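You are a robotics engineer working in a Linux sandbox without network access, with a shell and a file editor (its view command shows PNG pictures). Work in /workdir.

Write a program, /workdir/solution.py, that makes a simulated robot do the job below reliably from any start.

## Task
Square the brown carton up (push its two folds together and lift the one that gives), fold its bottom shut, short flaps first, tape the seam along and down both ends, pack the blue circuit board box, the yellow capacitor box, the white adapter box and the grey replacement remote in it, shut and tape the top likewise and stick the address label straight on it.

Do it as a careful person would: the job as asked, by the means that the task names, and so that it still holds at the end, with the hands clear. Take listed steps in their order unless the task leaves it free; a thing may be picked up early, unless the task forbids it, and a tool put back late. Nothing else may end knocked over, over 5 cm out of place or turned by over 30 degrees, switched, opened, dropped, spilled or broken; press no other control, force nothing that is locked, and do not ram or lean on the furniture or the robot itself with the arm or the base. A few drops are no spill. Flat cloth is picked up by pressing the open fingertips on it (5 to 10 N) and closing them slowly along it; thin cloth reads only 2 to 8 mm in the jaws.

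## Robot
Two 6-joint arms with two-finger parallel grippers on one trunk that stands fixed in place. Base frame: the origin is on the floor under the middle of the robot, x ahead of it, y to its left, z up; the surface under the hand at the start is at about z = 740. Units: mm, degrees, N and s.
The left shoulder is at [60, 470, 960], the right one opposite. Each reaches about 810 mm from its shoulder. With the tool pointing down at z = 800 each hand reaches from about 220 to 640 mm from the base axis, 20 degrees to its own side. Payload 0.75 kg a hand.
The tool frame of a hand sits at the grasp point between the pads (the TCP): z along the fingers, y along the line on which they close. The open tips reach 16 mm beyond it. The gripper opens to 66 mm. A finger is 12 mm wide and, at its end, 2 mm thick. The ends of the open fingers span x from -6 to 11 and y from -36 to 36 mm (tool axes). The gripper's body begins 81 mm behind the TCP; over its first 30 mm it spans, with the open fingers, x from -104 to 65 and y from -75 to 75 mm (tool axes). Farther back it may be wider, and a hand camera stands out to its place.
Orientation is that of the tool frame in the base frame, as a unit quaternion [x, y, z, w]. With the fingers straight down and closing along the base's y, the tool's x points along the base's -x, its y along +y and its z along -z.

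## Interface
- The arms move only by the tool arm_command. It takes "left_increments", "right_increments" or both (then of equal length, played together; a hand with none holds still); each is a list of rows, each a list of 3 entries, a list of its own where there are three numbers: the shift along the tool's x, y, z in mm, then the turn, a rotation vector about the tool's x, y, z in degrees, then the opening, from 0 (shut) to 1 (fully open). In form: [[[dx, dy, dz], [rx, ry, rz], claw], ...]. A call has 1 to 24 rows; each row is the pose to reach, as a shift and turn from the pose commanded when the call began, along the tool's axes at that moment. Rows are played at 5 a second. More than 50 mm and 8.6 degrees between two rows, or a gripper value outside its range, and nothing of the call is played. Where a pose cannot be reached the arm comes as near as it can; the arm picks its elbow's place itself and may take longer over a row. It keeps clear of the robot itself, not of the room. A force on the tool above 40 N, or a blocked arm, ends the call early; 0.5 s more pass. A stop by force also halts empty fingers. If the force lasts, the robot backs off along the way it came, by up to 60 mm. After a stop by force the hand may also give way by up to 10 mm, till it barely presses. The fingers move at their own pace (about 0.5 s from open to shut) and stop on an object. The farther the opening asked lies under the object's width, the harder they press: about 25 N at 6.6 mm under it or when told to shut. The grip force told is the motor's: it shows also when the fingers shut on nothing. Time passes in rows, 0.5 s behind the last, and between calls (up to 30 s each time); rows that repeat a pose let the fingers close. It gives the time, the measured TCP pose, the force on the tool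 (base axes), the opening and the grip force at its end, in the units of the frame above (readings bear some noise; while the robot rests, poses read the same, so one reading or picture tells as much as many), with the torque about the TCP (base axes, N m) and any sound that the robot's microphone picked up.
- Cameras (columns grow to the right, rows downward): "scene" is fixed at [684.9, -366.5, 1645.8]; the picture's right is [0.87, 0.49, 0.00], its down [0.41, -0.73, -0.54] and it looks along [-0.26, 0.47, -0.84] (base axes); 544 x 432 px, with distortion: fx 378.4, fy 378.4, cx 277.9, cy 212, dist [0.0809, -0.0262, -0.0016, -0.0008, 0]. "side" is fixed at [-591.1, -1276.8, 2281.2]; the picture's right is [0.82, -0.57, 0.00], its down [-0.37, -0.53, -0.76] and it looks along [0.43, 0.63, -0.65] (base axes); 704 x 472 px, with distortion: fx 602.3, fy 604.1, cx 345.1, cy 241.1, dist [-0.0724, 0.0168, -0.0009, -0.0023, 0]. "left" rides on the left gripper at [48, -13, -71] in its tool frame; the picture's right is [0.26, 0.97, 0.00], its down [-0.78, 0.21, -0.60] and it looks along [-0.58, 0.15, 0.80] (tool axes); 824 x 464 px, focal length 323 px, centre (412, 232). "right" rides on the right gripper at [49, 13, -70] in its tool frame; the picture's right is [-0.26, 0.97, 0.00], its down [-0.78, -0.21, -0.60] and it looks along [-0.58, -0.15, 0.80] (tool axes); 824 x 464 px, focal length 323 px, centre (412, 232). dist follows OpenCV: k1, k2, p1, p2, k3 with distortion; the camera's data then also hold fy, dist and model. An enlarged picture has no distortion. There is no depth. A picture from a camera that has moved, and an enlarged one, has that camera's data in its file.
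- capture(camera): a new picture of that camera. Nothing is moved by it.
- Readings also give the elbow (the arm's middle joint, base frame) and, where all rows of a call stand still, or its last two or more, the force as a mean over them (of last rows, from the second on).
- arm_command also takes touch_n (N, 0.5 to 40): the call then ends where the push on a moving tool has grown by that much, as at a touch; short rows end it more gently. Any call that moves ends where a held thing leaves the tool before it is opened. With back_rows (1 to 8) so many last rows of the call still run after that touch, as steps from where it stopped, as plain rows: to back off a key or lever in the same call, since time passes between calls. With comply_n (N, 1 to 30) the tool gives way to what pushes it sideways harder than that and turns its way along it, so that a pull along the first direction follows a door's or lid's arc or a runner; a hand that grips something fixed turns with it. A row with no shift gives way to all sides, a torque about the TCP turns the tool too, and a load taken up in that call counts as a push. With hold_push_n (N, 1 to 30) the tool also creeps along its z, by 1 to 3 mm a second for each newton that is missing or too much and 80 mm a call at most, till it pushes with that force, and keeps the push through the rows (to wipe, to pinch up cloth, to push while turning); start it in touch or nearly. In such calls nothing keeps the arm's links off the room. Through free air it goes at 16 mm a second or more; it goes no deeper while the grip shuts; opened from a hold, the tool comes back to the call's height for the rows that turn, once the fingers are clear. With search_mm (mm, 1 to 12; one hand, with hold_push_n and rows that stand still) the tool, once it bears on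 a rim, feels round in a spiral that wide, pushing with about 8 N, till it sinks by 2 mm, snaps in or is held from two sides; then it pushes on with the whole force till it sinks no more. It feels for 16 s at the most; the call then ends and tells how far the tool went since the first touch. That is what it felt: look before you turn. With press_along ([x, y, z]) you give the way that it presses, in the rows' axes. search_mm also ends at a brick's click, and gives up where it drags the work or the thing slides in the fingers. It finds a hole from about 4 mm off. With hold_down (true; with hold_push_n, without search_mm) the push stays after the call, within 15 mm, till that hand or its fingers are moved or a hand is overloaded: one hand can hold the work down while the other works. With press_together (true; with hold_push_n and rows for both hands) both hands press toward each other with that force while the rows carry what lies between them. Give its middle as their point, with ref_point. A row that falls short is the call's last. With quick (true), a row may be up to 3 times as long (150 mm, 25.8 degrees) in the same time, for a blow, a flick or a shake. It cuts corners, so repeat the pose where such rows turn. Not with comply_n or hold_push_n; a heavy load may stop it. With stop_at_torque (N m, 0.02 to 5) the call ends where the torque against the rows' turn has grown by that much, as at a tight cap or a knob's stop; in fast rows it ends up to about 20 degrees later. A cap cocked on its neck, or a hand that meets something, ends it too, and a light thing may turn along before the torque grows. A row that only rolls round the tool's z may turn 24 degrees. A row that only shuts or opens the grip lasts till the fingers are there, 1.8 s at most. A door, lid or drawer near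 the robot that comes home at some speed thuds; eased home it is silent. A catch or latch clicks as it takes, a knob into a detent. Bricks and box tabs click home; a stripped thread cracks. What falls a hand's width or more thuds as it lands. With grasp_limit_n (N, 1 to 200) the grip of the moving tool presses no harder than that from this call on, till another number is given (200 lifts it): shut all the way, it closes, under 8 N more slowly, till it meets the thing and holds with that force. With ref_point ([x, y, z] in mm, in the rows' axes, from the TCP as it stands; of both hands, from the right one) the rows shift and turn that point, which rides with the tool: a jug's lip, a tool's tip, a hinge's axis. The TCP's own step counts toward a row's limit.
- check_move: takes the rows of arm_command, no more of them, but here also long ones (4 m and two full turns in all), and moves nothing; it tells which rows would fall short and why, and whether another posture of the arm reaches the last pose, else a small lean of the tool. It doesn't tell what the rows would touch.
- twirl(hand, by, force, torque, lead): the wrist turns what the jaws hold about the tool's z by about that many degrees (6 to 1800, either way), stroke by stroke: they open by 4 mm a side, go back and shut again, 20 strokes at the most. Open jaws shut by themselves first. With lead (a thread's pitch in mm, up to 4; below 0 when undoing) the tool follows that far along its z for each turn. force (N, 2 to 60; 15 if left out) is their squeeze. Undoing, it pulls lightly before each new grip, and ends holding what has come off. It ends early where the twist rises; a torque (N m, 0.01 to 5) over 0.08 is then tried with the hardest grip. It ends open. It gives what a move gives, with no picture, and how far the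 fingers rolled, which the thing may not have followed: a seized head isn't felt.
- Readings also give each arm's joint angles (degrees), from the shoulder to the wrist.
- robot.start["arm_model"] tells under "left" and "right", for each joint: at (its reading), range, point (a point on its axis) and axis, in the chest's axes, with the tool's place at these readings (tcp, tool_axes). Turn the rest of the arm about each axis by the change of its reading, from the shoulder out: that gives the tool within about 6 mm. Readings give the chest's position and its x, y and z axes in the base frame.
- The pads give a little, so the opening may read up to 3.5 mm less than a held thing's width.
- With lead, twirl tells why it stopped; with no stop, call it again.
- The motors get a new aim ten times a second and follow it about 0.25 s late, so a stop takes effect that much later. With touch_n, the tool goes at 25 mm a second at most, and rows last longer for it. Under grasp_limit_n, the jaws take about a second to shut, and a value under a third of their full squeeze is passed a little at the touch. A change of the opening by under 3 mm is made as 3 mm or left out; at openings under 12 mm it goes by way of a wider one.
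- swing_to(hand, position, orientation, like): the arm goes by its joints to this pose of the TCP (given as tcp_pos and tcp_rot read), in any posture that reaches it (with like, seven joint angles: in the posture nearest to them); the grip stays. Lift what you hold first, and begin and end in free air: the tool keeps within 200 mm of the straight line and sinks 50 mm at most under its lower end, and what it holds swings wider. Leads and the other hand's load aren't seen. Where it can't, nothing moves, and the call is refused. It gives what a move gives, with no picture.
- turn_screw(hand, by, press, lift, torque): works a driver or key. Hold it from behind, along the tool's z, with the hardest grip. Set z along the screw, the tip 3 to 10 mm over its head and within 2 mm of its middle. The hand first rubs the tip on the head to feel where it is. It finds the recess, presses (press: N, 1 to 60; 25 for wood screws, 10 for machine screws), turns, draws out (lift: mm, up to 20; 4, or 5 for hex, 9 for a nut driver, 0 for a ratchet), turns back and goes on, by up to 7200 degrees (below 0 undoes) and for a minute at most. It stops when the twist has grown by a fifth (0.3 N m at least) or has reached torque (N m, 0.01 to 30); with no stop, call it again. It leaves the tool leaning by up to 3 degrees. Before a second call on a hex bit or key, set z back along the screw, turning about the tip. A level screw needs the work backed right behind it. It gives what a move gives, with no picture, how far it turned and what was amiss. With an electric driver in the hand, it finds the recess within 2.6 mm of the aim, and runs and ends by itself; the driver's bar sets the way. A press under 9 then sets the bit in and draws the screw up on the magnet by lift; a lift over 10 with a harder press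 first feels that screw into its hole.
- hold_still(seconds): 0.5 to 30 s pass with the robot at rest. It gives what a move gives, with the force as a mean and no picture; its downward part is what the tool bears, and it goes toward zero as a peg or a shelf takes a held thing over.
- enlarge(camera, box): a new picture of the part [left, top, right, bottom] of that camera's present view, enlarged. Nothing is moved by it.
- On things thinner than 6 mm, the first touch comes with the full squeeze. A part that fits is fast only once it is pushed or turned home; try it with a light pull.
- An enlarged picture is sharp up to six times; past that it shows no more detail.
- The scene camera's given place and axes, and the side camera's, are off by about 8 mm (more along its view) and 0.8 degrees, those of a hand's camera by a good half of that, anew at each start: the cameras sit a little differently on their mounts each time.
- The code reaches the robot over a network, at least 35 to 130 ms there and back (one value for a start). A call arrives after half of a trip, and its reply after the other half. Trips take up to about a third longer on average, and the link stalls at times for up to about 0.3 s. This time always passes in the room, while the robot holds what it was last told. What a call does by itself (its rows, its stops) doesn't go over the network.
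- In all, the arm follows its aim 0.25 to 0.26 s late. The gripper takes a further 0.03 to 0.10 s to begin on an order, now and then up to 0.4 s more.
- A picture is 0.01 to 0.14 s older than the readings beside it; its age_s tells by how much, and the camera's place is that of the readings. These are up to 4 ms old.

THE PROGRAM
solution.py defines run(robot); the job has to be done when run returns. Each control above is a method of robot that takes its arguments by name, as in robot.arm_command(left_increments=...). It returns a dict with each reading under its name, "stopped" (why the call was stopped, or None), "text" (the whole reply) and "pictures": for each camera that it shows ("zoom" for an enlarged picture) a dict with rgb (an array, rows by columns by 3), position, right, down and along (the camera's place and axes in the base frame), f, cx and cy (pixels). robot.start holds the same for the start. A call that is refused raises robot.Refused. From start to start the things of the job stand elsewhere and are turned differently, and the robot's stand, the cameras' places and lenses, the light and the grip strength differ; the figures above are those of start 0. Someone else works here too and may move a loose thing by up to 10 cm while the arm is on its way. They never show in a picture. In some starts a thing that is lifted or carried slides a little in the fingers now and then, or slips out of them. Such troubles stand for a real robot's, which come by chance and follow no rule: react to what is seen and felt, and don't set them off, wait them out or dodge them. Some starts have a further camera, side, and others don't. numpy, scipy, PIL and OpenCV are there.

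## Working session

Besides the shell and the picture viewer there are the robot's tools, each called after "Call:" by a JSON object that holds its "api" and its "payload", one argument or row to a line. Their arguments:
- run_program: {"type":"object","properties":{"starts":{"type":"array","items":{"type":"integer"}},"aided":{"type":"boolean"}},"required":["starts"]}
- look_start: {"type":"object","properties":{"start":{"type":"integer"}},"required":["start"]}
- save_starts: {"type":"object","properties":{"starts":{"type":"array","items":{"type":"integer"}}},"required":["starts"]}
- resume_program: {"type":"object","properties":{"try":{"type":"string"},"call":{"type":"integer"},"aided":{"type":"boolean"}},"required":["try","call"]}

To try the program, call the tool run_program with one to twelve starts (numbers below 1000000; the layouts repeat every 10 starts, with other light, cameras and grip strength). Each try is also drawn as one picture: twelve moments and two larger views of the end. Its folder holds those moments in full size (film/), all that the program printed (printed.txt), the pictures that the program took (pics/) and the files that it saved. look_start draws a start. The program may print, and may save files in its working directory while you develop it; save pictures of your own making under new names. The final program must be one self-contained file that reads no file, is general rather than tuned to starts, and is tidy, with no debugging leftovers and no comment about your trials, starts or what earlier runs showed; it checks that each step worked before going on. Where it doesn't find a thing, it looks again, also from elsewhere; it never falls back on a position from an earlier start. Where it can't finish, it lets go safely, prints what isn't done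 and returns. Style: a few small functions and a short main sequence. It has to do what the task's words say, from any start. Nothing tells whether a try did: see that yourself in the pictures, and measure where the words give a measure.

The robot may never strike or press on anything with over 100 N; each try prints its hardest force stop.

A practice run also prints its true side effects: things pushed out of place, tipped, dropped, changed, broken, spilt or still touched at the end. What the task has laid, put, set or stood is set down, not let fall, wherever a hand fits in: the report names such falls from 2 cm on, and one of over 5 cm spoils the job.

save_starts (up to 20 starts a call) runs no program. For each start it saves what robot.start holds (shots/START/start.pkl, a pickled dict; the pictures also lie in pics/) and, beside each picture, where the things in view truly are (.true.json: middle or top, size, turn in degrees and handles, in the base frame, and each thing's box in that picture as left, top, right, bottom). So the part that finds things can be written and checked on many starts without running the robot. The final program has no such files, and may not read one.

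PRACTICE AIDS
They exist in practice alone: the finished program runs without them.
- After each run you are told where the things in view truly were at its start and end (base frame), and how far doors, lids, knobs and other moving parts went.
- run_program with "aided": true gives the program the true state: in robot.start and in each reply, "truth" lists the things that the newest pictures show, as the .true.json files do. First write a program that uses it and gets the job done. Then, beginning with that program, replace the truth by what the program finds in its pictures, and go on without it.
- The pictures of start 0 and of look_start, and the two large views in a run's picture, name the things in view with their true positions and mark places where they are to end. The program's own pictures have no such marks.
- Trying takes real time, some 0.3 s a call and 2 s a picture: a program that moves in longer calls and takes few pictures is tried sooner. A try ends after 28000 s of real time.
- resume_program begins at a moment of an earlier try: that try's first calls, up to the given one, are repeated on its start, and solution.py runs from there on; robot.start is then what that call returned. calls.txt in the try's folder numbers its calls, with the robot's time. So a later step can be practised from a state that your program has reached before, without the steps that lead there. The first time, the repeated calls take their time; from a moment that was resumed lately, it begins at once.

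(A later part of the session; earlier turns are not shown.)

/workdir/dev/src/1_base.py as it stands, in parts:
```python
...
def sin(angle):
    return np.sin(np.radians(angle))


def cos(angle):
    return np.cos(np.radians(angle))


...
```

View /workdir/start0/pics/000_scene.png

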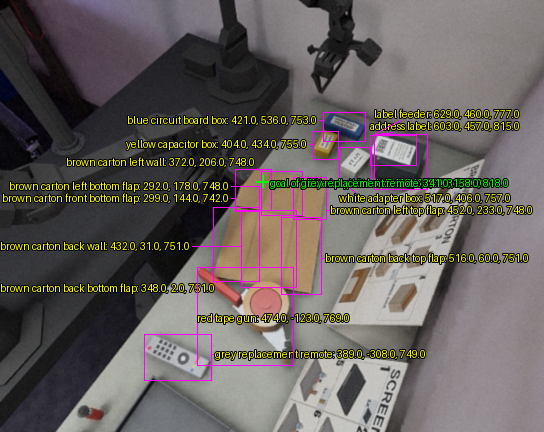

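```bash
cd /workdir/dev && cat steps.py; cat ../runs/057_start4/printed.txt | cut -c1-260
```

```text
def fake(b, name, **kw):
    if type(b.r).__name__ == 'Fake':
        for t in b.r.r['truth']:
            if t['name'] == name: t.update(kw)
GRIP_R = rot(Y, -54) @ rot(Z, 180) @ DOWN; GRIP_P = A(-195, 31, -4)
def gun_at(O, G, F=None, Rg=GRIP_R): return W(O + G @ GRIP_P, G @ Rg, None, F)
def GG(az, be): return rot(Z, az - 90) @ np.column_stack([-Z, X, -Y]) @ rot(Z, be)
def gun(b, tag):
    b.truth = {}
    for c in ('left', 'right', 'scene'): b.note(b.r.capture(camera=c))
    t = b.truth.get('red tape gun'); p, R = b.pose('right')
    if t: print(tag, t['centre'], t['yaw'], t['tilt'], t['foot_top_z'], 'tool c', R.T @ (A(t['centre']) - p), 'F', A(b.last['right_force']), 'w', b.last['right_width'], [v for n, v in b.truth.items() if 'tape' in n and 'gun' not in n])
def take_gun(b, O, yaw):
    p, R = gun_at(O, rot(Z, yaw))[:2]
    b.swing('right', p - R[:, 2] * 60 + Z * 80, R); b.go('right', W(p - R[:, 2] * 10 + Z * 50, claw=0.8), W(p), step=15); b.go('right', W(claw=0)); b.R.load = Z * 5
PARK = A(165, -135, 862); PARK_YAW = 25
def park_gun(b):
    b.st('s', ('scene', 'right'), False); t = b.truth['red tape gun']
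    G = rot(Z, t['yaw']); O = A(t['centre']) - G @ A(-141.5, 50.5, 0); b.mem['gun'] = (O, t['yaw'])
    take_gun(b, O, t['yaw'])
    b.go('right', gun_at(O + Z * 30, G), step=8); b.go('right', gun_at(O + Z * 160, G), step=20); gun(b, 'lift')
    G = rot(Z, PARK_YAW); b.go('right', gun_at(PARK + Z * 60, G), step=25); gun(b, 'over')
    b.R.load = Z * 0; b.go('right', gun_at(PARK - Z * 2, G, -Z * 3), step=6); gun(b, 'down')
    b.go('right', W(claw=0.8)); b.go('right', W(b.R.p + Z * 100), step=20); gun(b, 'parked')
    b.swing('right', A(330, -230, 950), tilt(Y, 6))
def carton(b):
    b.st('c', ('scene', 'left', 'right'), False); t = b.truth['brown carton']; c = A(t['centre']); c[2] = 740
    return c, rot(Z, t['yaw'] + 180) @ X
def drag(b):
    c, u = carton(b); R = tilt(-u, 10)
    b.swing('left', c + Z * 130, R); b.go('left', W(c + Z * 40, claw=1)); b.go('left', W(c + Z * 24, F=-Z * 12), step=8)
    b.go('left', W(A(445, 130, 764), tilt(-Y, 10), F=-Z * 12), step=15, turn=3); b.go('left', W(A(445, 130, 770)), W(A(445, 240, 880)))
    fake(b, 'brown carton', centre=[445, 130, 742], yaw=-90)
TIP = A(-6, 0, 16)
def open_carton(b):
    c, u = carton(b)
    def lp(t, back, F): R = tilt(-u, t); return W(c + u * (110 + back) + Z * 12 * np.sin(np.radians(t)) - R @ TIP, R, 0.8, F)
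    def rp(t, at, F): R = tilt(u, t); return W(at - R @ TIP, R, 0.8, F)
    f = c - u * 260 + Z * 1; up = lambda w, z: W(w[0] + Z * z, w[1], w[2])
    l, r = lp(15, 10, -Z * 4), rp(6, f - u * 10, -Z * 4)
    b.move([up(l, 60), up(l, 15)], [up(r, 60), up(r, 15)]); b.move([l], [r], step=6); b.br('dn')
    b.move([lp(15, 0, -u * 20 - Z * 3)], [rp(6, f, u * 20 - Z * 2)], step=4); b.br('push')
    b.go('right', rp(6, f + Z * 45 + u * 5, u * 20), step=5); b.br('lift'); b.st('lift', ('scene', 'right'), False)
    L, R = [], []
    for a in range(21, 88, 3):
        P = np.interp(a, (20, 45), (12, 4)); r = np.radians(a); at = c - u * 110 + 150 * (-u * np.cos(r) + Z * np.sin(r)) - Z * 10 + Z * 3
        L.append(lp(np.interp(a, (20, 75), (15, 38)), 0, -u * P - Z * 3)); R.append(rp(6 + 0.45 * (a - 18), at, u * P))
    b.move(L, R); b.br('up'); b.st('up', ('scene', 'right'), False)
    b.move([W(L[-1][0], L[-1][1], 0.8, -Z * 2)], [W(w[0], w[1]) for w in R[::-1][:-4]])
    b.move([W(b.L.p + u * 15 + Z * 10), W(b.L.p + u * 30 + Z * 150)], [W(b.R.p - u * 40), W(b.R.p - u * 90 + Z * 120)]); b.st('rel', ('scene', 'right'))
def stand_up(b):
    fake(b, 'brown carton left wall', now=38)
    c, u = carton(b); v = np.cross(u, Z); a = np.radians(b.truth['brown carton left wall']['now']); h = 150 * np.sin(a)
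    g = c - u * 150 * np.cos(a) + u * 55 - v * 95 + Z * (h + 3)
    def hand(u, pitch): v = np.cross(u, Z); return frame(v * np.cos(np.radians(pitch)) - Z * np.sin(np.radians(pitch)), x=u)
    R = hand(u, 20); b.swing('left', g - v * 70 + Z * 100, R); b.go('left', W(g - v * 60 + Z * 22, claw=1), W(g + Z * 5), step=15); b.go('left', W(claw=0)); b.br('pinch', 'left'); b.st('pinch', ('scene', 'left'))
    u1 = rot(Z, 75) @ X; v1 = np.cross(u1, Z); g1 = A(370, 110, 740) + u1 * (55 - 75 * np.cos(a)) + v1 * h / 2; ways = []
    for th in range(10, 91, 10):
        k = th / 90; r = np.radians(th); p = g + (g1 - g) * k; p[2] = 740 + 224 * np.sin(r) + h * np.cos(r) + 8
        ways.append(W(p, hand(unit(u + (u1 - u) * k), 20 + th * 70 / 90)))
    b.go('left', *ways); b.st('hang'); b.go('left', W(g1 + Z * 220), step=4); b.st('set'); b.go('left', W(claw=0.8)); b.go('left', W(g1 + Z * 300)); b.st('stood', ('scene', 'left')); print(b.truth['brown carton'], b.truth['brown carton left wall'])
def standing(b, tag='c', save=False):
    """centre, u (right->left), w (front->back), angle of the standing carton"""
    b.st(tag, ('scene', 'left', 'right'), save); t = b.truth['brown carton']; u = rot(Z, t['yaw'] + 180) @ X
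    a = next((180 - v['now'] if 'back' in n else v['now']) for n, v in b.truth.items() if n.endswith('wall')); n = np.cross(u, Z) * np.sign(t['centre'][2] - 830)
    w = -u * np.cos(np.radians(a)) + n * np.sin(np.radians(a)); c = A(t['centre']) + w * 75; c[2] = 0
    return c, u, w, a
def diag(a): return np.sqrt(220**2 + 150**2 + 2 * 220 * 150 * np.cos(np.radians(a)))
def squeeze(b, to=143):
    fake(b, 'brown carton', centre=[342, 179, 866], yaw=-103); fake(b, 'brown carton left wall', now=31); fake(b, 'brown carton back wall', now=149); fake(b, 'brown carton right wall', now=31)
    c, u, w, a0 = standing(b); d = unit(220 * u - 150 * w); H = 18
    def ends(c, d, a, back=0):
        r = diag(a) / 2 - H / np.tan(np.radians(a / 2)) + 16 + back
        return [W(c + d * s * r + Z * 872, tilt(-d * s, 75), 2 * H / 66) for s in (1, -1)]
    l, r = ends(c, d, a0, 80); b.go('left', W(b.L.p + A(0, 200, 0)))
    b.swing('left', l[0] + Z * 60, l[1]); b.swing('right', r[0] + Z * 30, r[1]); b.move([W(l[0], l[1], 1)], [W(r[0], r[1], 1)])
    l, r = ends(c, d, a0, 15); b.move([W(l[0], l[1], 0.9)], [W(r[0], r[1], 0.9)], step=15); b.st('in')
    c1 = A(440, 50, 0)
    for lo, hi in ((a0, 60), (60, 90), (90, 120), (120, to)):
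        L, R = zip(*[ends(c + (c1 - c) * np.clip((a - a0) / (90 - a0), 0, 1), d, a) for a in np.linspace(lo, hi, 9)[1:]])
        b.move(L, R); b.br(f'a{hi}'); b.st(f'a{hi}')
    L, R = zip(*[ends(c1, d, a) for a in np.linspace(to, 80, 12)[1:]], ends(c1, d, 80, 50)); b.move(L, R); print(standing(b, 'sq', True))
    b.r.hold_still(seconds=20); print(standing(b, 'sq2'))
def wall(b, tag, save=False):
    b.st(tag, ('scene', 'left', 'right'), save)
    return next((180 - v['now'] if 'back' in n else v['now']) for n, v in b.truth.items() if n.endswith('wall'))
def vblock(c, u, a, F=None, back=0, dz=0):
    r = np.radians(a); p = np.radians(55); g = 66; D = np.interp(a, (55, 80), (22, 37)); e = max(r, p)
    z = u * np.cos(p) - Z * np.sin(p); up = u * np.sin(p) + Z * np.cos(p)
    f = c - u * 112 + Z * 2 + 150 * (-u * np.cos(r) + Z * np.sin(r))
    tipA = f + D * (u * np.cos(e) - Z * np.sin(e))
    return W(tipA + up * g / 2 - z * 16 + (Z * 0.8 - u * 0.6) * back + Z * dz, frame(z, y=up), g / 66, F)
def lying(b, tag):
    a = wall(b, tag); t = b.truth['brown carton inside']; u = rot(Z, t['yaw'] + 180) @ X
    if 'brown carton' in b.truth: c = A(b.truth['brown carton']['centre'])
    else: c = A(t['top']) + np.cross(u, Z) * 45
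    c[2] = 740; return c, u, a
def hz(az): return rot(Z, az) @ X
def azim(u): return np.degrees(np.arctan2(u[1], u[0]))
def lying(b, tag):
    a = wall(b, tag); T = b.truth
    if 'brown carton' in T: c = A(T['brown carton']['centre']); u = hz(T['brown carton']['yaw'] + 180)
    else:
        l, r = T['brown carton left wall'], T['brown carton right wall']; u = unit((A(l['centre']) - A(r['centre'])) * [1, 1, 0]); c = A(l['pivot']) - u * 111 + u * 150 * np.cos(np.radians(a))
    c[2] = 740; return c, u, a
def stand_up(b, c1, az1):
    fake(b, 'brown carton', centre=[453, 75, 742], yaw=-87); fake(b, 'brown carton left wall', now=90); fake(b, 'brown carton back wall', now=90); fake(b, 'brown carton right wall', now=90)
    c, u, a = lying(b, 'ly'); az = azim(u); g = A(78 - 3 + 3 * np.sin(np.radians(a)), 55 - 150 * np.cos(np.radians(a)), 98); Rg = frame(-Z * np.cos(np.radians(35)) - Y * np.sin(np.radians(35)), x=Y)
    def at(th, up=0, back=0):
        k = th / 90; Rc = rot(Z, az + (az1 - az) * k - 90) @ rot(Y, th - 90); p = c + (c1 - c) * k
        p[2] = 740 + 75 * np.cos(np.radians(th)) + 127 * np.sin(np.radians(th)) + up
        return W(p + Rc @ (g - Rg[:, 2] * back), Rc @ Rg)
    p, R = at(0, 30, 90)[:2]; b.go('left', W(b.L.p + A(-40, 60, 40))); b.swing('left', p, R); b.go('left', W(at(0, 0, 70)[0], claw=1), at(0), step=15); b.go('left', W(claw=0)); b.br('pinch', 'left'); b.st('pinch')
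    b.go('left', *[at(th, 8) for th in range(10, 91, 10)]); b.st('hang'); b.go('left', at(90, -2), step=4); b.st('set', save=False); b.go('left', W(claw=0.8)); b.go('left', at(90, 20, 80)); b.st('stood')
def upright(b, tag, save=False):
    """centre, u, n (u turned right) of the standing carton"""
    a = wall(b, tag, save); T = b.truth
    if 'brown carton' in T: t = T['brown carton']; u = hz(t['yaw'] + 180); f = A(t['centre'])
    else:
        t = T['brown carton back wall']; l = T['brown carton left wall']; u = None
    ws = [A(v['centre']) for n, v in T.items() if n.endswith(' wall') and ('left' in n or 'right' in n)]
    if len(ws) == 2: c = (ws[0] + ws[1]) / 2; u = unit((ws[0] - ws[1]) * [1, 1, 0])
    else: c = (f + A(T['brown carton back wall']['centre'])) / 2
    if u[1] - u[0] < 0: u = -u
    c[2] = 0; return c, u, np.cross(u, Z)
def poke(P, d, t, claw=0, F=None):
    R = tilt(d, t); return W(P - R @ A(0, 0, 16), R, claw, F)
def on_flap(c, d, half, rim, phi, rho, side=0):
    """point on the outer face of the flap whose wall faces d"""
    r = np.radians(phi); e = Z * np.cos(r) - d * np.sin(r); out = d * np.cos(r) + Z * np.sin(r)
    return c + d * half + Z * rim + e * rho + out * 6 + side
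def wait(b, s):
    for _ in range(int(s // 30)): b.r.hold_still(seconds=30)
def short_flaps(b, rim=917, to=135, hold=90):
    c, u, n = upright(b, 'up'); az = azim(u)
    def both(phi, out=0, up=0, F=None):
        rho = np.interp(phi, (30, 80), (55, 47)); t = np.interp(phi, (40, 90), (30, 22))
        return ([poke(on_flap(c, u, 110, rim, phi, rho, -n * 25 * np.clip(phi / 60, 0, 1)) + u * out + Z * up, hz(az + 125), t, 0, F)],
                [poke(on_flap(c, -u, 110, rim, phi, rho, n * 32) - u * out + Z * up, hz(az - 75), np.interp(phi, (40, 80), (30, 19)), 0, F)])
    b.move(*both(40, 0, 25))
    L, R = zip(*[both(p, F=-Z * 8) for p in np.linspace(45, to + 5, 9)]); b.move([w[0] for w in L], [w[0] for w in R]); b.br('p'); b.st('p', ('scene', 'left', 'right'))
    wait(b, hold); b.st('h', ('scene', 'left', 'right'), False)
    b.move(*both(100, 0, 10)); b.move([W(b.L.p + A(0, 20, 80)), W(b.L.p + A(0, 90, 120))], [W(b.R.p + A(-20, -20, 70), tilt(hz(80), 30)), W(b.R.p + A(-60, -100, 130), tilt(hz(80), 30))])
def long_flaps(b, rim=921, hold=60):
    c, u, n = upright(b, 'rel'); az = azim(u)
    def longs(phi, rho=55, out=0, up=0, F=None):
        return ([poke(on_flap(c, n, 75, rim, phi, rho, u * 25) + n * out + Z * up, hz(-75), 38, 0, F)], [poke(on_flap(c, -n, 75, rim, phi, rho, u * 25) - n * out + Z * up, n, 45, 0, F)])
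    b.move(*longs(0, 55, 25, 80)); b.move(*longs(0, 55, 25))
    for lo, hi in ((0, 40), (45, 90)):
        L, R = zip(*[longs(p, np.interp(p, (40, 80), (55, 45)), F=-Z * 12 * np.sin(np.radians(p))) for p in np.linspace(lo, hi, 8)]); b.move([w[0] for w in L], [w[0] for w in R]); b.br(f'l{hi}'); b.st(f'l{hi}', ('scene', 'left', 'right'))
    wait(b, hold); b.move(*longs(60, 50, 0, 10)); b.move(*longs(30, 55, 50, 60))
def straddle(b, rim=925, at=75):
    c, u, n = upright(b, 'rel', True); P = c + u * at + Z * rim
    b.go('left', poke(P + Z * 70, -u, 40, 0.7)); b.go('left', poke(P + Z * 35, -u, 40, 0.7), poke(P + Z * 3, -u, 40, 0.7, -Z * 20), step=6); b.br('straddle', 'left'); b.st('straddle', ('scene', 'left'))

def gun_true(b):
    b.truth = {}
    for c in ('left', 'right', 'scene'): b.note(b.r.capture(camera=c))
    return b.truth['red tape gun']
def fetch_gun(b):
    fake(b, 'red tape gun', centre=[15, -158, 862], yaw=21)
    b.go('right', W(b.R.p + A(-40, -90, 60))); t = dict(centre=[15, -158, 862], yaw=21); G = rot(Z, t['yaw']); O = A(t['centre']) - G @ A(-141.5, 50.5, 0)
    take_gun(b, O, t['yaw']); b.go('right', gun_at(O + Z * 30, G), step=8); b.go('right', gun_at(O + Z * 120, G), step=20); gun(b, 'lift')
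    p0 = b.R.p; p1 = A(330, -330, 1080)
    b.go('right', *[W(p0 + (p1 - p0) * k + Z * 60 * np.sin(k * np.pi), rot(Z, t['yaw'] + (-115 - t['yaw']) * k) @ rot(Y, 54 * min(1, 2 * k)) @ GRIP_R) for k in np.linspace(0, 1, 11)[1:]])
def gun_pose(b, G0):
    from scipy.optimize import least_squares
    t = gun_true(b); c = A(t['centre']); h = A(t['handles'][0]) - c
    def res(v):
        G = mat(v) @ G0; x = G[:, 0]; e = hz(t['yaw'])
        return [*(G @ A(-93.6, -17.5, 0) - h), 2 * (np.degrees(np.arccos(G[2, 2])) - t['tilt']), (x[0] * e[1] - x[1] * e[0]) * 200, 0.3 * (v @ G0[:, 0])]
    G = mat(least_squares(res, np.zeros(3)).x) @ G0
    return c - G @ A(-141.5, 50.5, 0), G
def regrip(b, G0):
    if type(b.r).__name__ == 'Fake': b.mem.setdefault('grip', (rot(Y, -9) @ GRIP_R, GRIP_P)); return
    O, G = gun_pose(b, G0); p, R = b.pose('right'); b.mem['grip'] = (G.T @ R, G.T @ (p - O)); print('grip', rv(G.T @ R @ GRIP_R.T), G.T @ (p - O))
def gat(b, O, G, F=None): Rg, pg = b.mem['grip']; return W(O + G @ pg, G @ Rg, None, F)
def shower(b, c, u, n):
    def show(tag, P, G, cam='scene', r=45):
        if type(b.r).__name__ == 'Fake': return
        O, Gt = gun_pose(b, G); print(tag, 'roller', A((O - c) @ u, (O - c) @ n, O[2]), 'rot', A(u, n, Z) @ rv(Gt @ G.T), 'F', A(u, n, Z) @ A(b.last['right_force'])); b.st(tag, save=False)
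        if P is not None: b.zoom(tag, P, r, cam)
    return show
def put_gun(b):
    G0 = GG(65, 35); regrip(b, G0); b.R.point = np.zeros(3); p0, R0 = b.R.p, b.R.R
    Rh = rot(Z, -115) @ rot(Y, 54) @ GRIP_R; p1 = A(330, -330, 1080); G = rot(Z, 21); p2 = (PARK + G @ GRIP_P) + Z * 120
    b.go('right', W(p1, Rh), *[W(p2 + (p1 - p2) * k + Z * 60 * np.sin(k * np.pi), rot(Z, 21 - 136 * k) @ rot(Y, 54 * min(1, 2 * k)) @ GRIP_R) for k in np.linspace(1, 0, 11)[1:]])
    regrip(b, G); b.go('right', gat(b, PARK + Z * 40, G)); b.R.load = Z * 0; b.go('right', gat(b, PARK - Z * 2, G, -Z * 3), step=6); gun(b, 'down')
    b.go('right', W(claw=0.8)); b.go('right', W(b.R.p + Z * 100), step=20); gun(b, 'parked')
def clamp(c, az, roll, pitch, gap=0, F=0, off=0):
    """both hands on the long walls; roll 0 = mount side down"""
    u = hz(az); n = np.cross(u, Z); out = []
    for s in (1, -1):
        z = -s * n; R = rot(n, roll + (20 if s < 0 else 0)) @ frame(z, x=Z) @ rot(Y, -pitch * np.sign(np.cos(np.radians(roll))))
        out.append(W(c + n * s * (78 + gap) - R[:, 2] * 16, R, 1, z * F))
    return out
def both(b, *ways, **kw): return b.move([w[0] for w in ways], [w[1] for w in ways], **kw)
def box(b, tag, save=False):
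    """centre, u, n of the carton standing any way up"""
    b.st(tag, ('scene', 'left', 'right'), save); T = {k: A(v['centre']) for k, v in b.truth.items() if 'centre' in v}; N = 'brown carton'
    if N + ' left wall' in T and N + ' right wall' in T: l, r = T[N + ' left wall'], T[N + ' right wall']; u = unit((l - r) * [1, 1, 0])
    else: l, r = T[N], T[N + ' back wall']; u = hz(b.truth[N]['yaw'])
    if u[1] - u[0] < 0: u = -u
    return (l + r) / 2 * [1, 1, 0], u, np.cross(u, Z)
def splay(b, c, d, half, rim, hands, to=100):
    """d: outward direction of the left hand's flap"""
    def at(phi, up=0, F=0):
        r = np.radians(phi); out = []
        for s, (dd, t, xa) in zip((1, -1), hands):
            e = Z * np.cos(r) + s * d * np.sin(r); m = s * d * np.cos(r) - Z * np.sin(r)
            R = frame(tilt(dd, t)[:, 2], x=hz(xa)); out.append(W(c + s * d * half + Z * (rim + up) + e * 52 - m * np.interp(phi, (0, 60), (16, 5)) - R[:, 2] * 16, R, 0, m * F))
        return out
    l, r = at(-8, 50); b.travel('left', *l[:3]); b.travel('right', *r[:3]); both(b, at(-8), step=15)
    both(b, *[at(p, 0, 6 * min(1, p / 50)) for p in np.linspace(0, to, 11)], step=12); b.br('splay'); b.st('splay', ('scene', 'left', 'right'), False)
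    both(b, at(70, 5), at(45, 15), at(45, 90))
def thing(b, name):
    b.st('t', ('scene', 'left', 'right'), False); return b.truth[name]
def pack(b, h, name, P, xdir, lean=None, floor=748, depth=15):
    t = thing(b, name); L, w, H = t['size']; p = A(t['centre']); p[2] = 740 + H - depth + 16
    R = min((frame(-Z, x=hz(t['yaw'] + k)) for k in (0, 180)), key=lambda R: abs(ik(h, p, R)[0][5]))
    b.travel(h, p + Z * 70, R, 1); b.go(h, W(p), step=15); b.go(h, W(claw=0)); b.go(h, W(p + Z * 60), step=15); b.br('got', h)
    R = frame(-Z, x=xdir); dz = 0
    if lean is not None: R = mat(lean) @ R; r = np.radians(np.linalg.norm(lean)); dz = w / 2 * np.sin(r) + (H - depth) * (np.cos(r) - 1)
    q = P + Z * (floor + H - depth + dz) - R[:, 2] * 16
    top = q - R[:, 2] * 50 + Z * 100; b.travel(h, top, R, high=1000); b.go(h, W(q - R[:, 2] * 50), W(q - R[:, 2] * 20), step=20); b.go(h, W(q - Z * 2), step=5); b.br('down', h); print(thing(b, name)); b.snap(name.split()[0], h)
    b.go(h, W(claw=(w + 7) / 66)); b.go(h, W(q - R[:, 2] * 50), W(top), step=15); print(thing(b, name))
def carry(b, c1, az1):
    c, u, n = box(b, 'c'); az = azim(u); H = Z * 800
    l, r = clamp(c + H, az, -180, 15, 70); b.travel('left', l[0] + Z * 30, l[1], 1); b.travel('right', r[0] + Z * 30, r[1], 1)
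    both(b, clamp(c + H, az, -180, 15, 50), clamp(c + H, az, -180, 15, 12)); both(b, clamp(c + H, az, -180, 15, 0, 10), step=4); b.br('sq')
    both(b, clamp(c1 + H, az1, -180, 15, 0, 10), step=8, turn=3); both(b, clamp(c1 + H, az1, -180, 15, 15), step=5); both(b, clamp(c1 + H + Z * 20, az1, -180, 15, 80))
    fake(b, 'brown carton left wall', centre=c1 - hz(az1) * 112); fake(b, 'brown carton right wall', centre=c1 + hz(az1) * 112)
    b.travel('right', A(330, -330, 1000), DOWN); b.travel('left', A(330, 330, 1000), DOWN)
    c, u, n = box(b, 'c', True); print(c, azim(u)); return c, u, n
def tape(b, c, u, top, show):
    n = np.cross(u, Z); az = azim(n); P = lambda s, z: c + u * s + Z * (top + z); g = lambda s, z, be, F=None: gat(b, P(s, z), GG(az, be), F)
    regrip(b, GG(az, 5)); b.go('right', gat(b, P(-145, 40) - n * 80, GG(az, 10))); b.go('right', g(-150, -30, 10), step=20); regrip(b, GG(az, 10)); Rg, pg = b.mem['grip']; b.R.point = -Rg.T @ pg
    b.go('right', g(-140, -60, 10), step=10); show('near', GG(az, 10))
    b.go('right', g(-124, -60, 10, u * 10), W(), W(), step=3); show('press', GG(az, 10))
    b.go('right', g(-124, -25, 13, u * 10), g(-124, -2, 25, u * 10), step=4, turn=2); show('top', GG(az, 25))
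    b.go('right', g(-121, 7, 25, u * 6 - Z * 6), g(-112, 12, 28, -Z * 10), g(-42, 12, 28, -Z * 15), step=4); show('along', GG(az, 28), 1); regrip(b, GG(az, 28))
    b.go('left', W(b.L.p + Z * 30), W(b.L.p + Z * 70 + n * 120))
    b.go('right', g(25, 12, 35, -Z * 15 + u * 3), step=5); show('mid', GG(az, 35))
    Q = P(-30, 3) + n * 48; d = hz(270)
    b.go('left', poke(Q + Z * 30 + n * 30, d, 45), poke(Q + Z * 15, d, 45)); b.go('left', poke(Q, d, 45, 0, -Z * 15), step=5); b.br('hold', 'left')
    b.go('right', g(105, 12, 55, -Z * 10 + u * 3), step=5, turn=2); show('edge', GG(az, 55)); regrip(b, GG(az, 55))
    b.go('right', g(118, 14, 62, -Z * 3 + u * 3), g(132, 10, 62, u * 3), g(132, -6, 62), step=4); show('past', GG(az, 62))
    b.go('right', g(124, -6, 62, -u * 10), step=3); b.go('right', g(124, -58, 62, -u * 10), step=4); show('down', GG(az, 62))
    b.go('right', g(124, -8, 62, -u * 10), step=4); b.go('right', g(135, -8, 62), g(135, -52, 62), step=4); show('down', GG(az, 62))
    for be in (40, 30, 24, 18, 12): b.go('right', g(135, -56, be, -u * 3), step=4, turn=3); show(f'b{be}', GG(az, be))
    b.go('right', g(145, -50, 12), step=4); b.go('right', gat(b, P(200, -10) - n * 170, GG(az, 35)))
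def lhand(P, d, pitch, claw=None, F=None):
    z = d * np.cos(np.radians(pitch)) - Z * np.sin(np.radians(pitch)); return W(P - z * 16, frame(z, x=np.cross(Z, d)), claw, F)
calibration 17755 0.17 2402 4181
1 150s gun [ 417.4 -112.8  796.1   -5.6] q0.92 2 | red ta[ 414 -108  769]y-6.0t0
2 177s gun [ 416.7 -112.6  794.6   -5.6] q0.75 2 | red ta[ 414 -108  769]y-6.0t0
3 190s held [-191.9   32.6    2.    -0.1   -0.2   -0.5] q0.99 1 | red ta[  13 -138  937]y21.0t1
4 199s gun [  19.4 -139.5  891.2   21.1] q0.97 2 | red ta[  16 -139  862]y21.0t0
5 210s lying [349.7 216.7 737.8  94.5   2.1] q0.98 3 | w2
STOP 219.0 stopped in row 4 (left hand): the force on the tool passed its limit at 42 N (the readings are from after the stop); the commanded
6 228s lying [421.1 145.6 739.9  88.6   2. ] q0.96 3 | c[417 150 742]y-91t0 w2 carton[692 150 873]y-92.0t0
7 243s lying [439.  128.9 740.3  89.5   2.2] q0.96 3 | c[436 135 742]y-91t0 w2 carton[692 150 873]y-92.0t0
8 261s push l:e[-3 -2  1]F[-12  24   6]w53 r:e[-3  4  1]F[-10 -26   5]w53 w2 carton[692 150 873]y-92.0t0
9 264s lift l:e[-2 -3  1]F[-7 22  5]w53 r:e[-2  1 -2]F[ -1 -20  -3]w53 w2
STOP 268.1 stopped in row 17 (right hand): the force on the tool passed its limit at 40 N (the readings are from after the stop); the command
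10 268s up l:e[0 0 0]F[0 1 3]w53 r:e[0 0 0]F[4 2 1]w53 w2
STOP 269.4 stopped in row 4 (right hand): the force on the tool passed its limit at 40 N (the readings are from after the stop); the commande
11 280s lying [465.9 157.8 740.1  90.3   2.8] q0.96 3 | c[462 163 742]y-89t0 w2 carton[692 150 873]y-92.0t0
12 280s lying [465.7 157.  740.9  90.3   2.2] q0.96 3 | c[462 163 742]y-89t0 carton[692 150 873]y-92.0t0
13 299s lying [442.6 129.8 740.2  92.    2.1] q0.96 3 | c[439 137 742]y-88t0 carton[692 150 873]y-92.0t0 w2
14 317s push l:e[ 0 -3  0]F[-12  26   6]w53 r:e[-5  3 -1]F[-10 -28   5]w53 w2 carton[692 150 873]y-92.0t0
15 320s lift l:e[ 1 -3  0]F[-10  25   4]w53 r:e[-3  1 -4]F[ -1 -19  -3]w53 w2
STOP 323.7 stopped in row 17 (right hand): the force on the tool passed its limit at 40 N (the readings are from after the stop); the command
16 324s up l:e[0 0 0]F[0 0 4]w53 r:e[0 0 0]F[2 0 0]w53 w2
STOP 325.1 stopped in row 5 (right hand): the force on the tool passed its limit at 40 N (the readings are from after the stop); the commande
17 336s lying [462.9 159.4 740.2  91.3   2.1] q0.96 3 | c[460 166 742]y-89t0 w2 carton[692 150 873]y-91.0t0
18 336s lying [463.  159.5 740.3  91.3   2.2] q0.96 3 | c[460 166 742]y-89t0 carton[692 150 873]y-91.0t0
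19 354s lying [444.8 132.1 740.   91.6   2.2] q0.96 3 | c[441 139 742]y-88t0 carton[692 150 873]y-91.0t0 w2
20 373s push l:e[ 2 -2  0]F[-9 24  4]w53 r:e[-2  6  5]F[-10 -26   4]w53 w2 carton[692 150 873]y-91.0t0
21 376s lift l:e[ -6 -24   3]F[-6  4  3]w53 r:e[-14  31   8]F[-1 -1 -4]w53 w2
22 381s up l:e[ 1 -4  2]F[2 2 7]w53 r:e[-2  5  5]F[-8 -7  1]w53 w2
23 397s lying [441.  109.  740.2  91.7   2.3] q0.96 3 | c[438 116 742]y-88t0 w2 carton[692 150 873]y-91.0t0
24 397s lying [441.3 108.8 740.3  91.7   2.1] q0.96 3 | c[438 116 742]y-88t0 carton[692 150 873]y-91.0t0
25 415s lying [439.5 126.6 739.9  90.4   2.2] q0.96 3 | c[436 134 742]y-89t0 w2 carton[692 150 873]y-91.0t0
26 433s push l:e[ 0 -4  0]F[-10  26   6]w53 r:e[0 3 5]F[ -8 -27   4]w53 w2
27 435s lift l:e[ 1 -5  0]F[-9 22  4]w53 r:e[2 6 6]F[ -1 -17  -2]w53 c[439 130 742]y-90t0 w20
28 441s up l:e[ 2 -1  1]F[2 6 5]w53 r:e[ 4 -1 11]F[ -7 -16   6]w53 c[440 132 744]y-90t1 w87
29 456s lying [445.1 126.5 739.4  89.8  31.7] q0.96 3 | c[440 132 742]y-89t0 w31
30 456s lying [445.2 126.3 739.7  89.6  31.6] q0.96 3 | c[440 132 742]y-89t0 w31
31 484s 80 l:e[7 8 1]F[-6 13 13]w53 r:e[ 2 -7 -6]F[-3 -7 10]w66 c[444  54 742]y-90t0 w72
32 490s 135 l:e[ 0  0 -2]F[ 0 -1 -4]w53 r:e[ -3 -10 -21]F[ -8 -10   3]w66 c[443 201 742]y-91t0 w36
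33 568s lying [448.7 204.5 739.5  89.5  29.5] q0.96 3 | c[444 208 742]y-90t0 w29
STOP 588.3 stopped in row 8 (left hand): the force on the tool passed its limit at 40 N (the readings are from after the stop); the commanded
34 593s 80 l:e[3 2 7]F[-6  6  6]w53 r:e[-1 -2  2]F[ 9  7 -2]w66 c[446  58 742]y-90t0 w28
35 599s 135 l:e[1 1 8]F[ 0 -1 -4]w53 r:e[-1 -3  1]F[-8 -9  2]w66 c[446  58 742]y-90t0 w28
36 678s lying [450.6  51.  739.8  90.1  26.6] q0.96 3 | c[446  58 742]y-90t0 w27 carton[692 150 873]y-91.0t0
37 702s 80 l:e[5 5 1]F[-7  8 10]w53 r:e[ 1 -7 -4]F[-10 -12  11]w66 c[447  51 742]y-89t0 w74
38 708s 135 l:e[ 3 -2  0]F[ 0  0 -5]w53 r:e[ -3  -6 -18]F[-8 -9  1]w66 c[444 204 742]y-90t0 w37
39 787s lying [448.7 208.6 739.5  90.8  28.9] q0.96 3 | c[444 211 742]y-89t0 w29
STOP 809.0 stopped in row 5 (left hand): the force on the tool passed its limit at 40 N (the readings are from after the stop); the commanded
40 809s 80 r:e[0 0 0]F[-9 -9  2]w66 c[443 207 742]y-88t0 w33
41 816s 135 r:e[ -2  -2 -10]F[-10 -10   1]w66 c[443 214 742]y-88t0 w24
42 894s lying [446.5 213.  739.9  92.7  21. ] q0.97 3 | c[443 214 742]y-88t0 w22
STOP 917.3 stopped in row 5 (left hand): the force on the tool passed its limit at 40 N (the readings are from after the stop); the commanded
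43 917s 80 r:e[0 0 0]F[-8 -8  2]w66 c[443 215 742]y-88t0 w22
44 924s 135 r:e[ -3  -3 -12]F[-10 -10   2]w66 c[443 215 742]y-88t0 w22
TROUBLE at stage 3 1002.4 the carton does not stay square
```

```bash
cd /workdir/dev && cat > /tmp/a.py <<'E'
import json,glob,numpy as np
np.set_printoptions(precision=0,suppress=True)
def load(n):
    T={}
    for f in glob.glob(f'/workdir/shots/{n}/pics/*.true.json'):
        for t in json.load(open(f))['things']: T[t['name']]=t
    return T
T=load(3)
for n,t in T.items():
    if n.startswith('brown carton') and ('wall' in n or n in('brown carton','brown carton inside') or 'bottom' in n): print({k:v for k,v in t.items() if k not in('box',)})
print(sorted(glob.glob('/workdir/shots/*')))
for n in range(10):
    T=load(n); l=T['brown carton left wall']; b=T['brown carton back wall']
    u=np.array(l['centre'][:2])-b['centre'][:2]; u=u/np.linalg.norm(u); v=np.array([u[1],-u[0]]); fold=np.array(l['centre'][:2])+u*75
    out=[]
    for k,t in T.items():
        if any(w in k for w in('blue','yellow','white','remote','feeder')) and 'goal' not in k and 'size' in t:
            a=np.radians(t['yaw']); R=np.array([[np.cos(a),-np.sin(a)],[np.sin(a),np.cos(a)]]); C=np.array([t['centre'][:2]+R@(np.array(t['size'][:2])/2*s) for s in((1,1),(1,-1),(-1,1),(-1,-1))])
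            out.append(f"{k[:4]}{np.array(t['centre'][:2],float)}y{t['yaw']:.0f} g{((C-fold)@u).min() if 'remote' not in k else (C[:,1]).max():.0f}")
    print(n,'fold',fold,round(np.degrees(np.arctan2(u[1],u[0]))),*out)
E
python3 /tmp/a.py
```

```text
{'name': 'brown carton', 'centre': [421.0, 206.0, 742.0], 'size': [220.0, 101.0, 4.0], 'yaw': -83.0, 'tilt': 0, 'foot_top_z': [740.0, 743.0]}
{'name': 'brown carton inside', 'top': [376.0, 201.0, 818.0], 'size': [208.0, 138.0], 'yaw': -83.0}
{'name': 'brown carton back bottom flap', 'centre': [350.0, 47.0, 751.0], 'handles': [[325.0, 8.0, 751.0]], 'moves': 'turns', 'axis': [0.12, -0.99, 0.0], 'pivot': [388.0, 52.0, 751.0], 'now': 0.0, 'shut_open': [90.0, 0.0]}
{'name': 'brown carton back wall', 'centre': [438.0, 58.0, 751.0], 'moves': 'turns', 'axis': [-0.99, -0.12, 0.0], 'pivot': [451.0, -52.0, 749.0], 'now': 178.0, 'shut_open': [90.0, 0.0]}
{'name': 'brown carton right wall', 'centre': [442.0, 23.0, 744.0], 'moves': 'turns', 'axis': [-0.99, -0.12, 0.0], 'pivot': [434.0, 97.0, 743.0], 'now': 2.0, 'shut_open': [90.0, 0.0]}
{'name': 'brown carton front bottom flap', 'centre': [332.0, 196.0, 742.0], 'handles': [[299.0, 228.0, 742.0]], 'moves': 'turns', 'axis': [-0.12, 0.99, 0.0], 'pivot': [370.0, 201.0, 742.0], 'now': 0.0, 'shut_open': [90.0, 0.0]}
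{'name': 'brown carton left bottom flap', 'centre': [332.0, 231.0, 748.0], 'handles': [[305.0, 204.0, 749.0]], 'moves': 'turns', 'axis': [0.12, -0.99, 0.03], 'pivot': [370.0, 236.0, 748.0], 'now': 0.0, 'shut_open': [90.0, 0.0]}
{'name': 'brown carton left wall', 'centre': [417.0, 241.0, 748.0], 'moves': 'turns', 'axis': [-0.99, -0.12, 0.0], 'pivot': [425.0, 167.0, 749.0], 'now': 2.0, 'shut_open': [90.0, 0.0]}
['/workdir/shots/0', '/workdir/shots/1', '/workdir/shots/10', '/workdir/shots/11', '/workdir/shots/12', '/workdir/shots/13', '/workdir/shots/14', '/workdir/shots/15', '/workdir/shots/16', '/workdir/shots/17', '/workdir/shots/18', '/workdir/shots/19', '/workdir/shots/2', '/workdir/shots/3', '/workdir/shots/4', '/workdir/shots/5', '/workdir/shots/6', '/workdir/shots/7', '/workdir/shots/8', '/workdir/shots/9']
0 fold [348. 277.] 109 blue[421. 536.]y1 g176 yell[404. 434.]y-85 g83 whit[517. 406.]y-98 g15 grey[ 389. -308.]y-174 g-279 labe[629. 460.]y-85 g9
1 fold [403. 325.] 107 blue[374. 432.]y-88 g43 yell[481. 403.]y22 g24 whit[512. 499.]y14 g108 grey[ 482. -283.]y-173 g-253
2 fold [540. 328.] 69 blue[407. 483.]y-96 g31 yell[521. 541.]y51 g144 whit[526. 425.]y-94 g35 grey[ 469. -316.]y173 g-286
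3 fold [408. 316.] 97 blue[353. 543.]y30 g182 yell[340. 414.]y-103 g57 whit[496. 416.]y-49 g38 grey[ 451. -303.]y-15 g-263
4 fold [337. 327.] 95 blue[347. 505.]y112 g109 yell[499. 377.]y68 g-13 whit[491. 510.]y-87 g123 grey[ 446. -279.]y-151 g-224
5 fold [486. 322.] 93 blue[491. 545.]y180 g192 yell[353. 436.]y43 g75 whit[509. 401.]y-34 g30 grey[ 486. -249.]y-179 g-227Traceback (most recent call last):
  File "/tmp/a.py", line 13, in <module>
    T=load(n); l=T['brown carton left wall']; b=T['brown carton back wall']
                 ~^^^^^^^^^^^^^^^^^^^^^^^^^^
KeyError: 'brown carton left wall'
```

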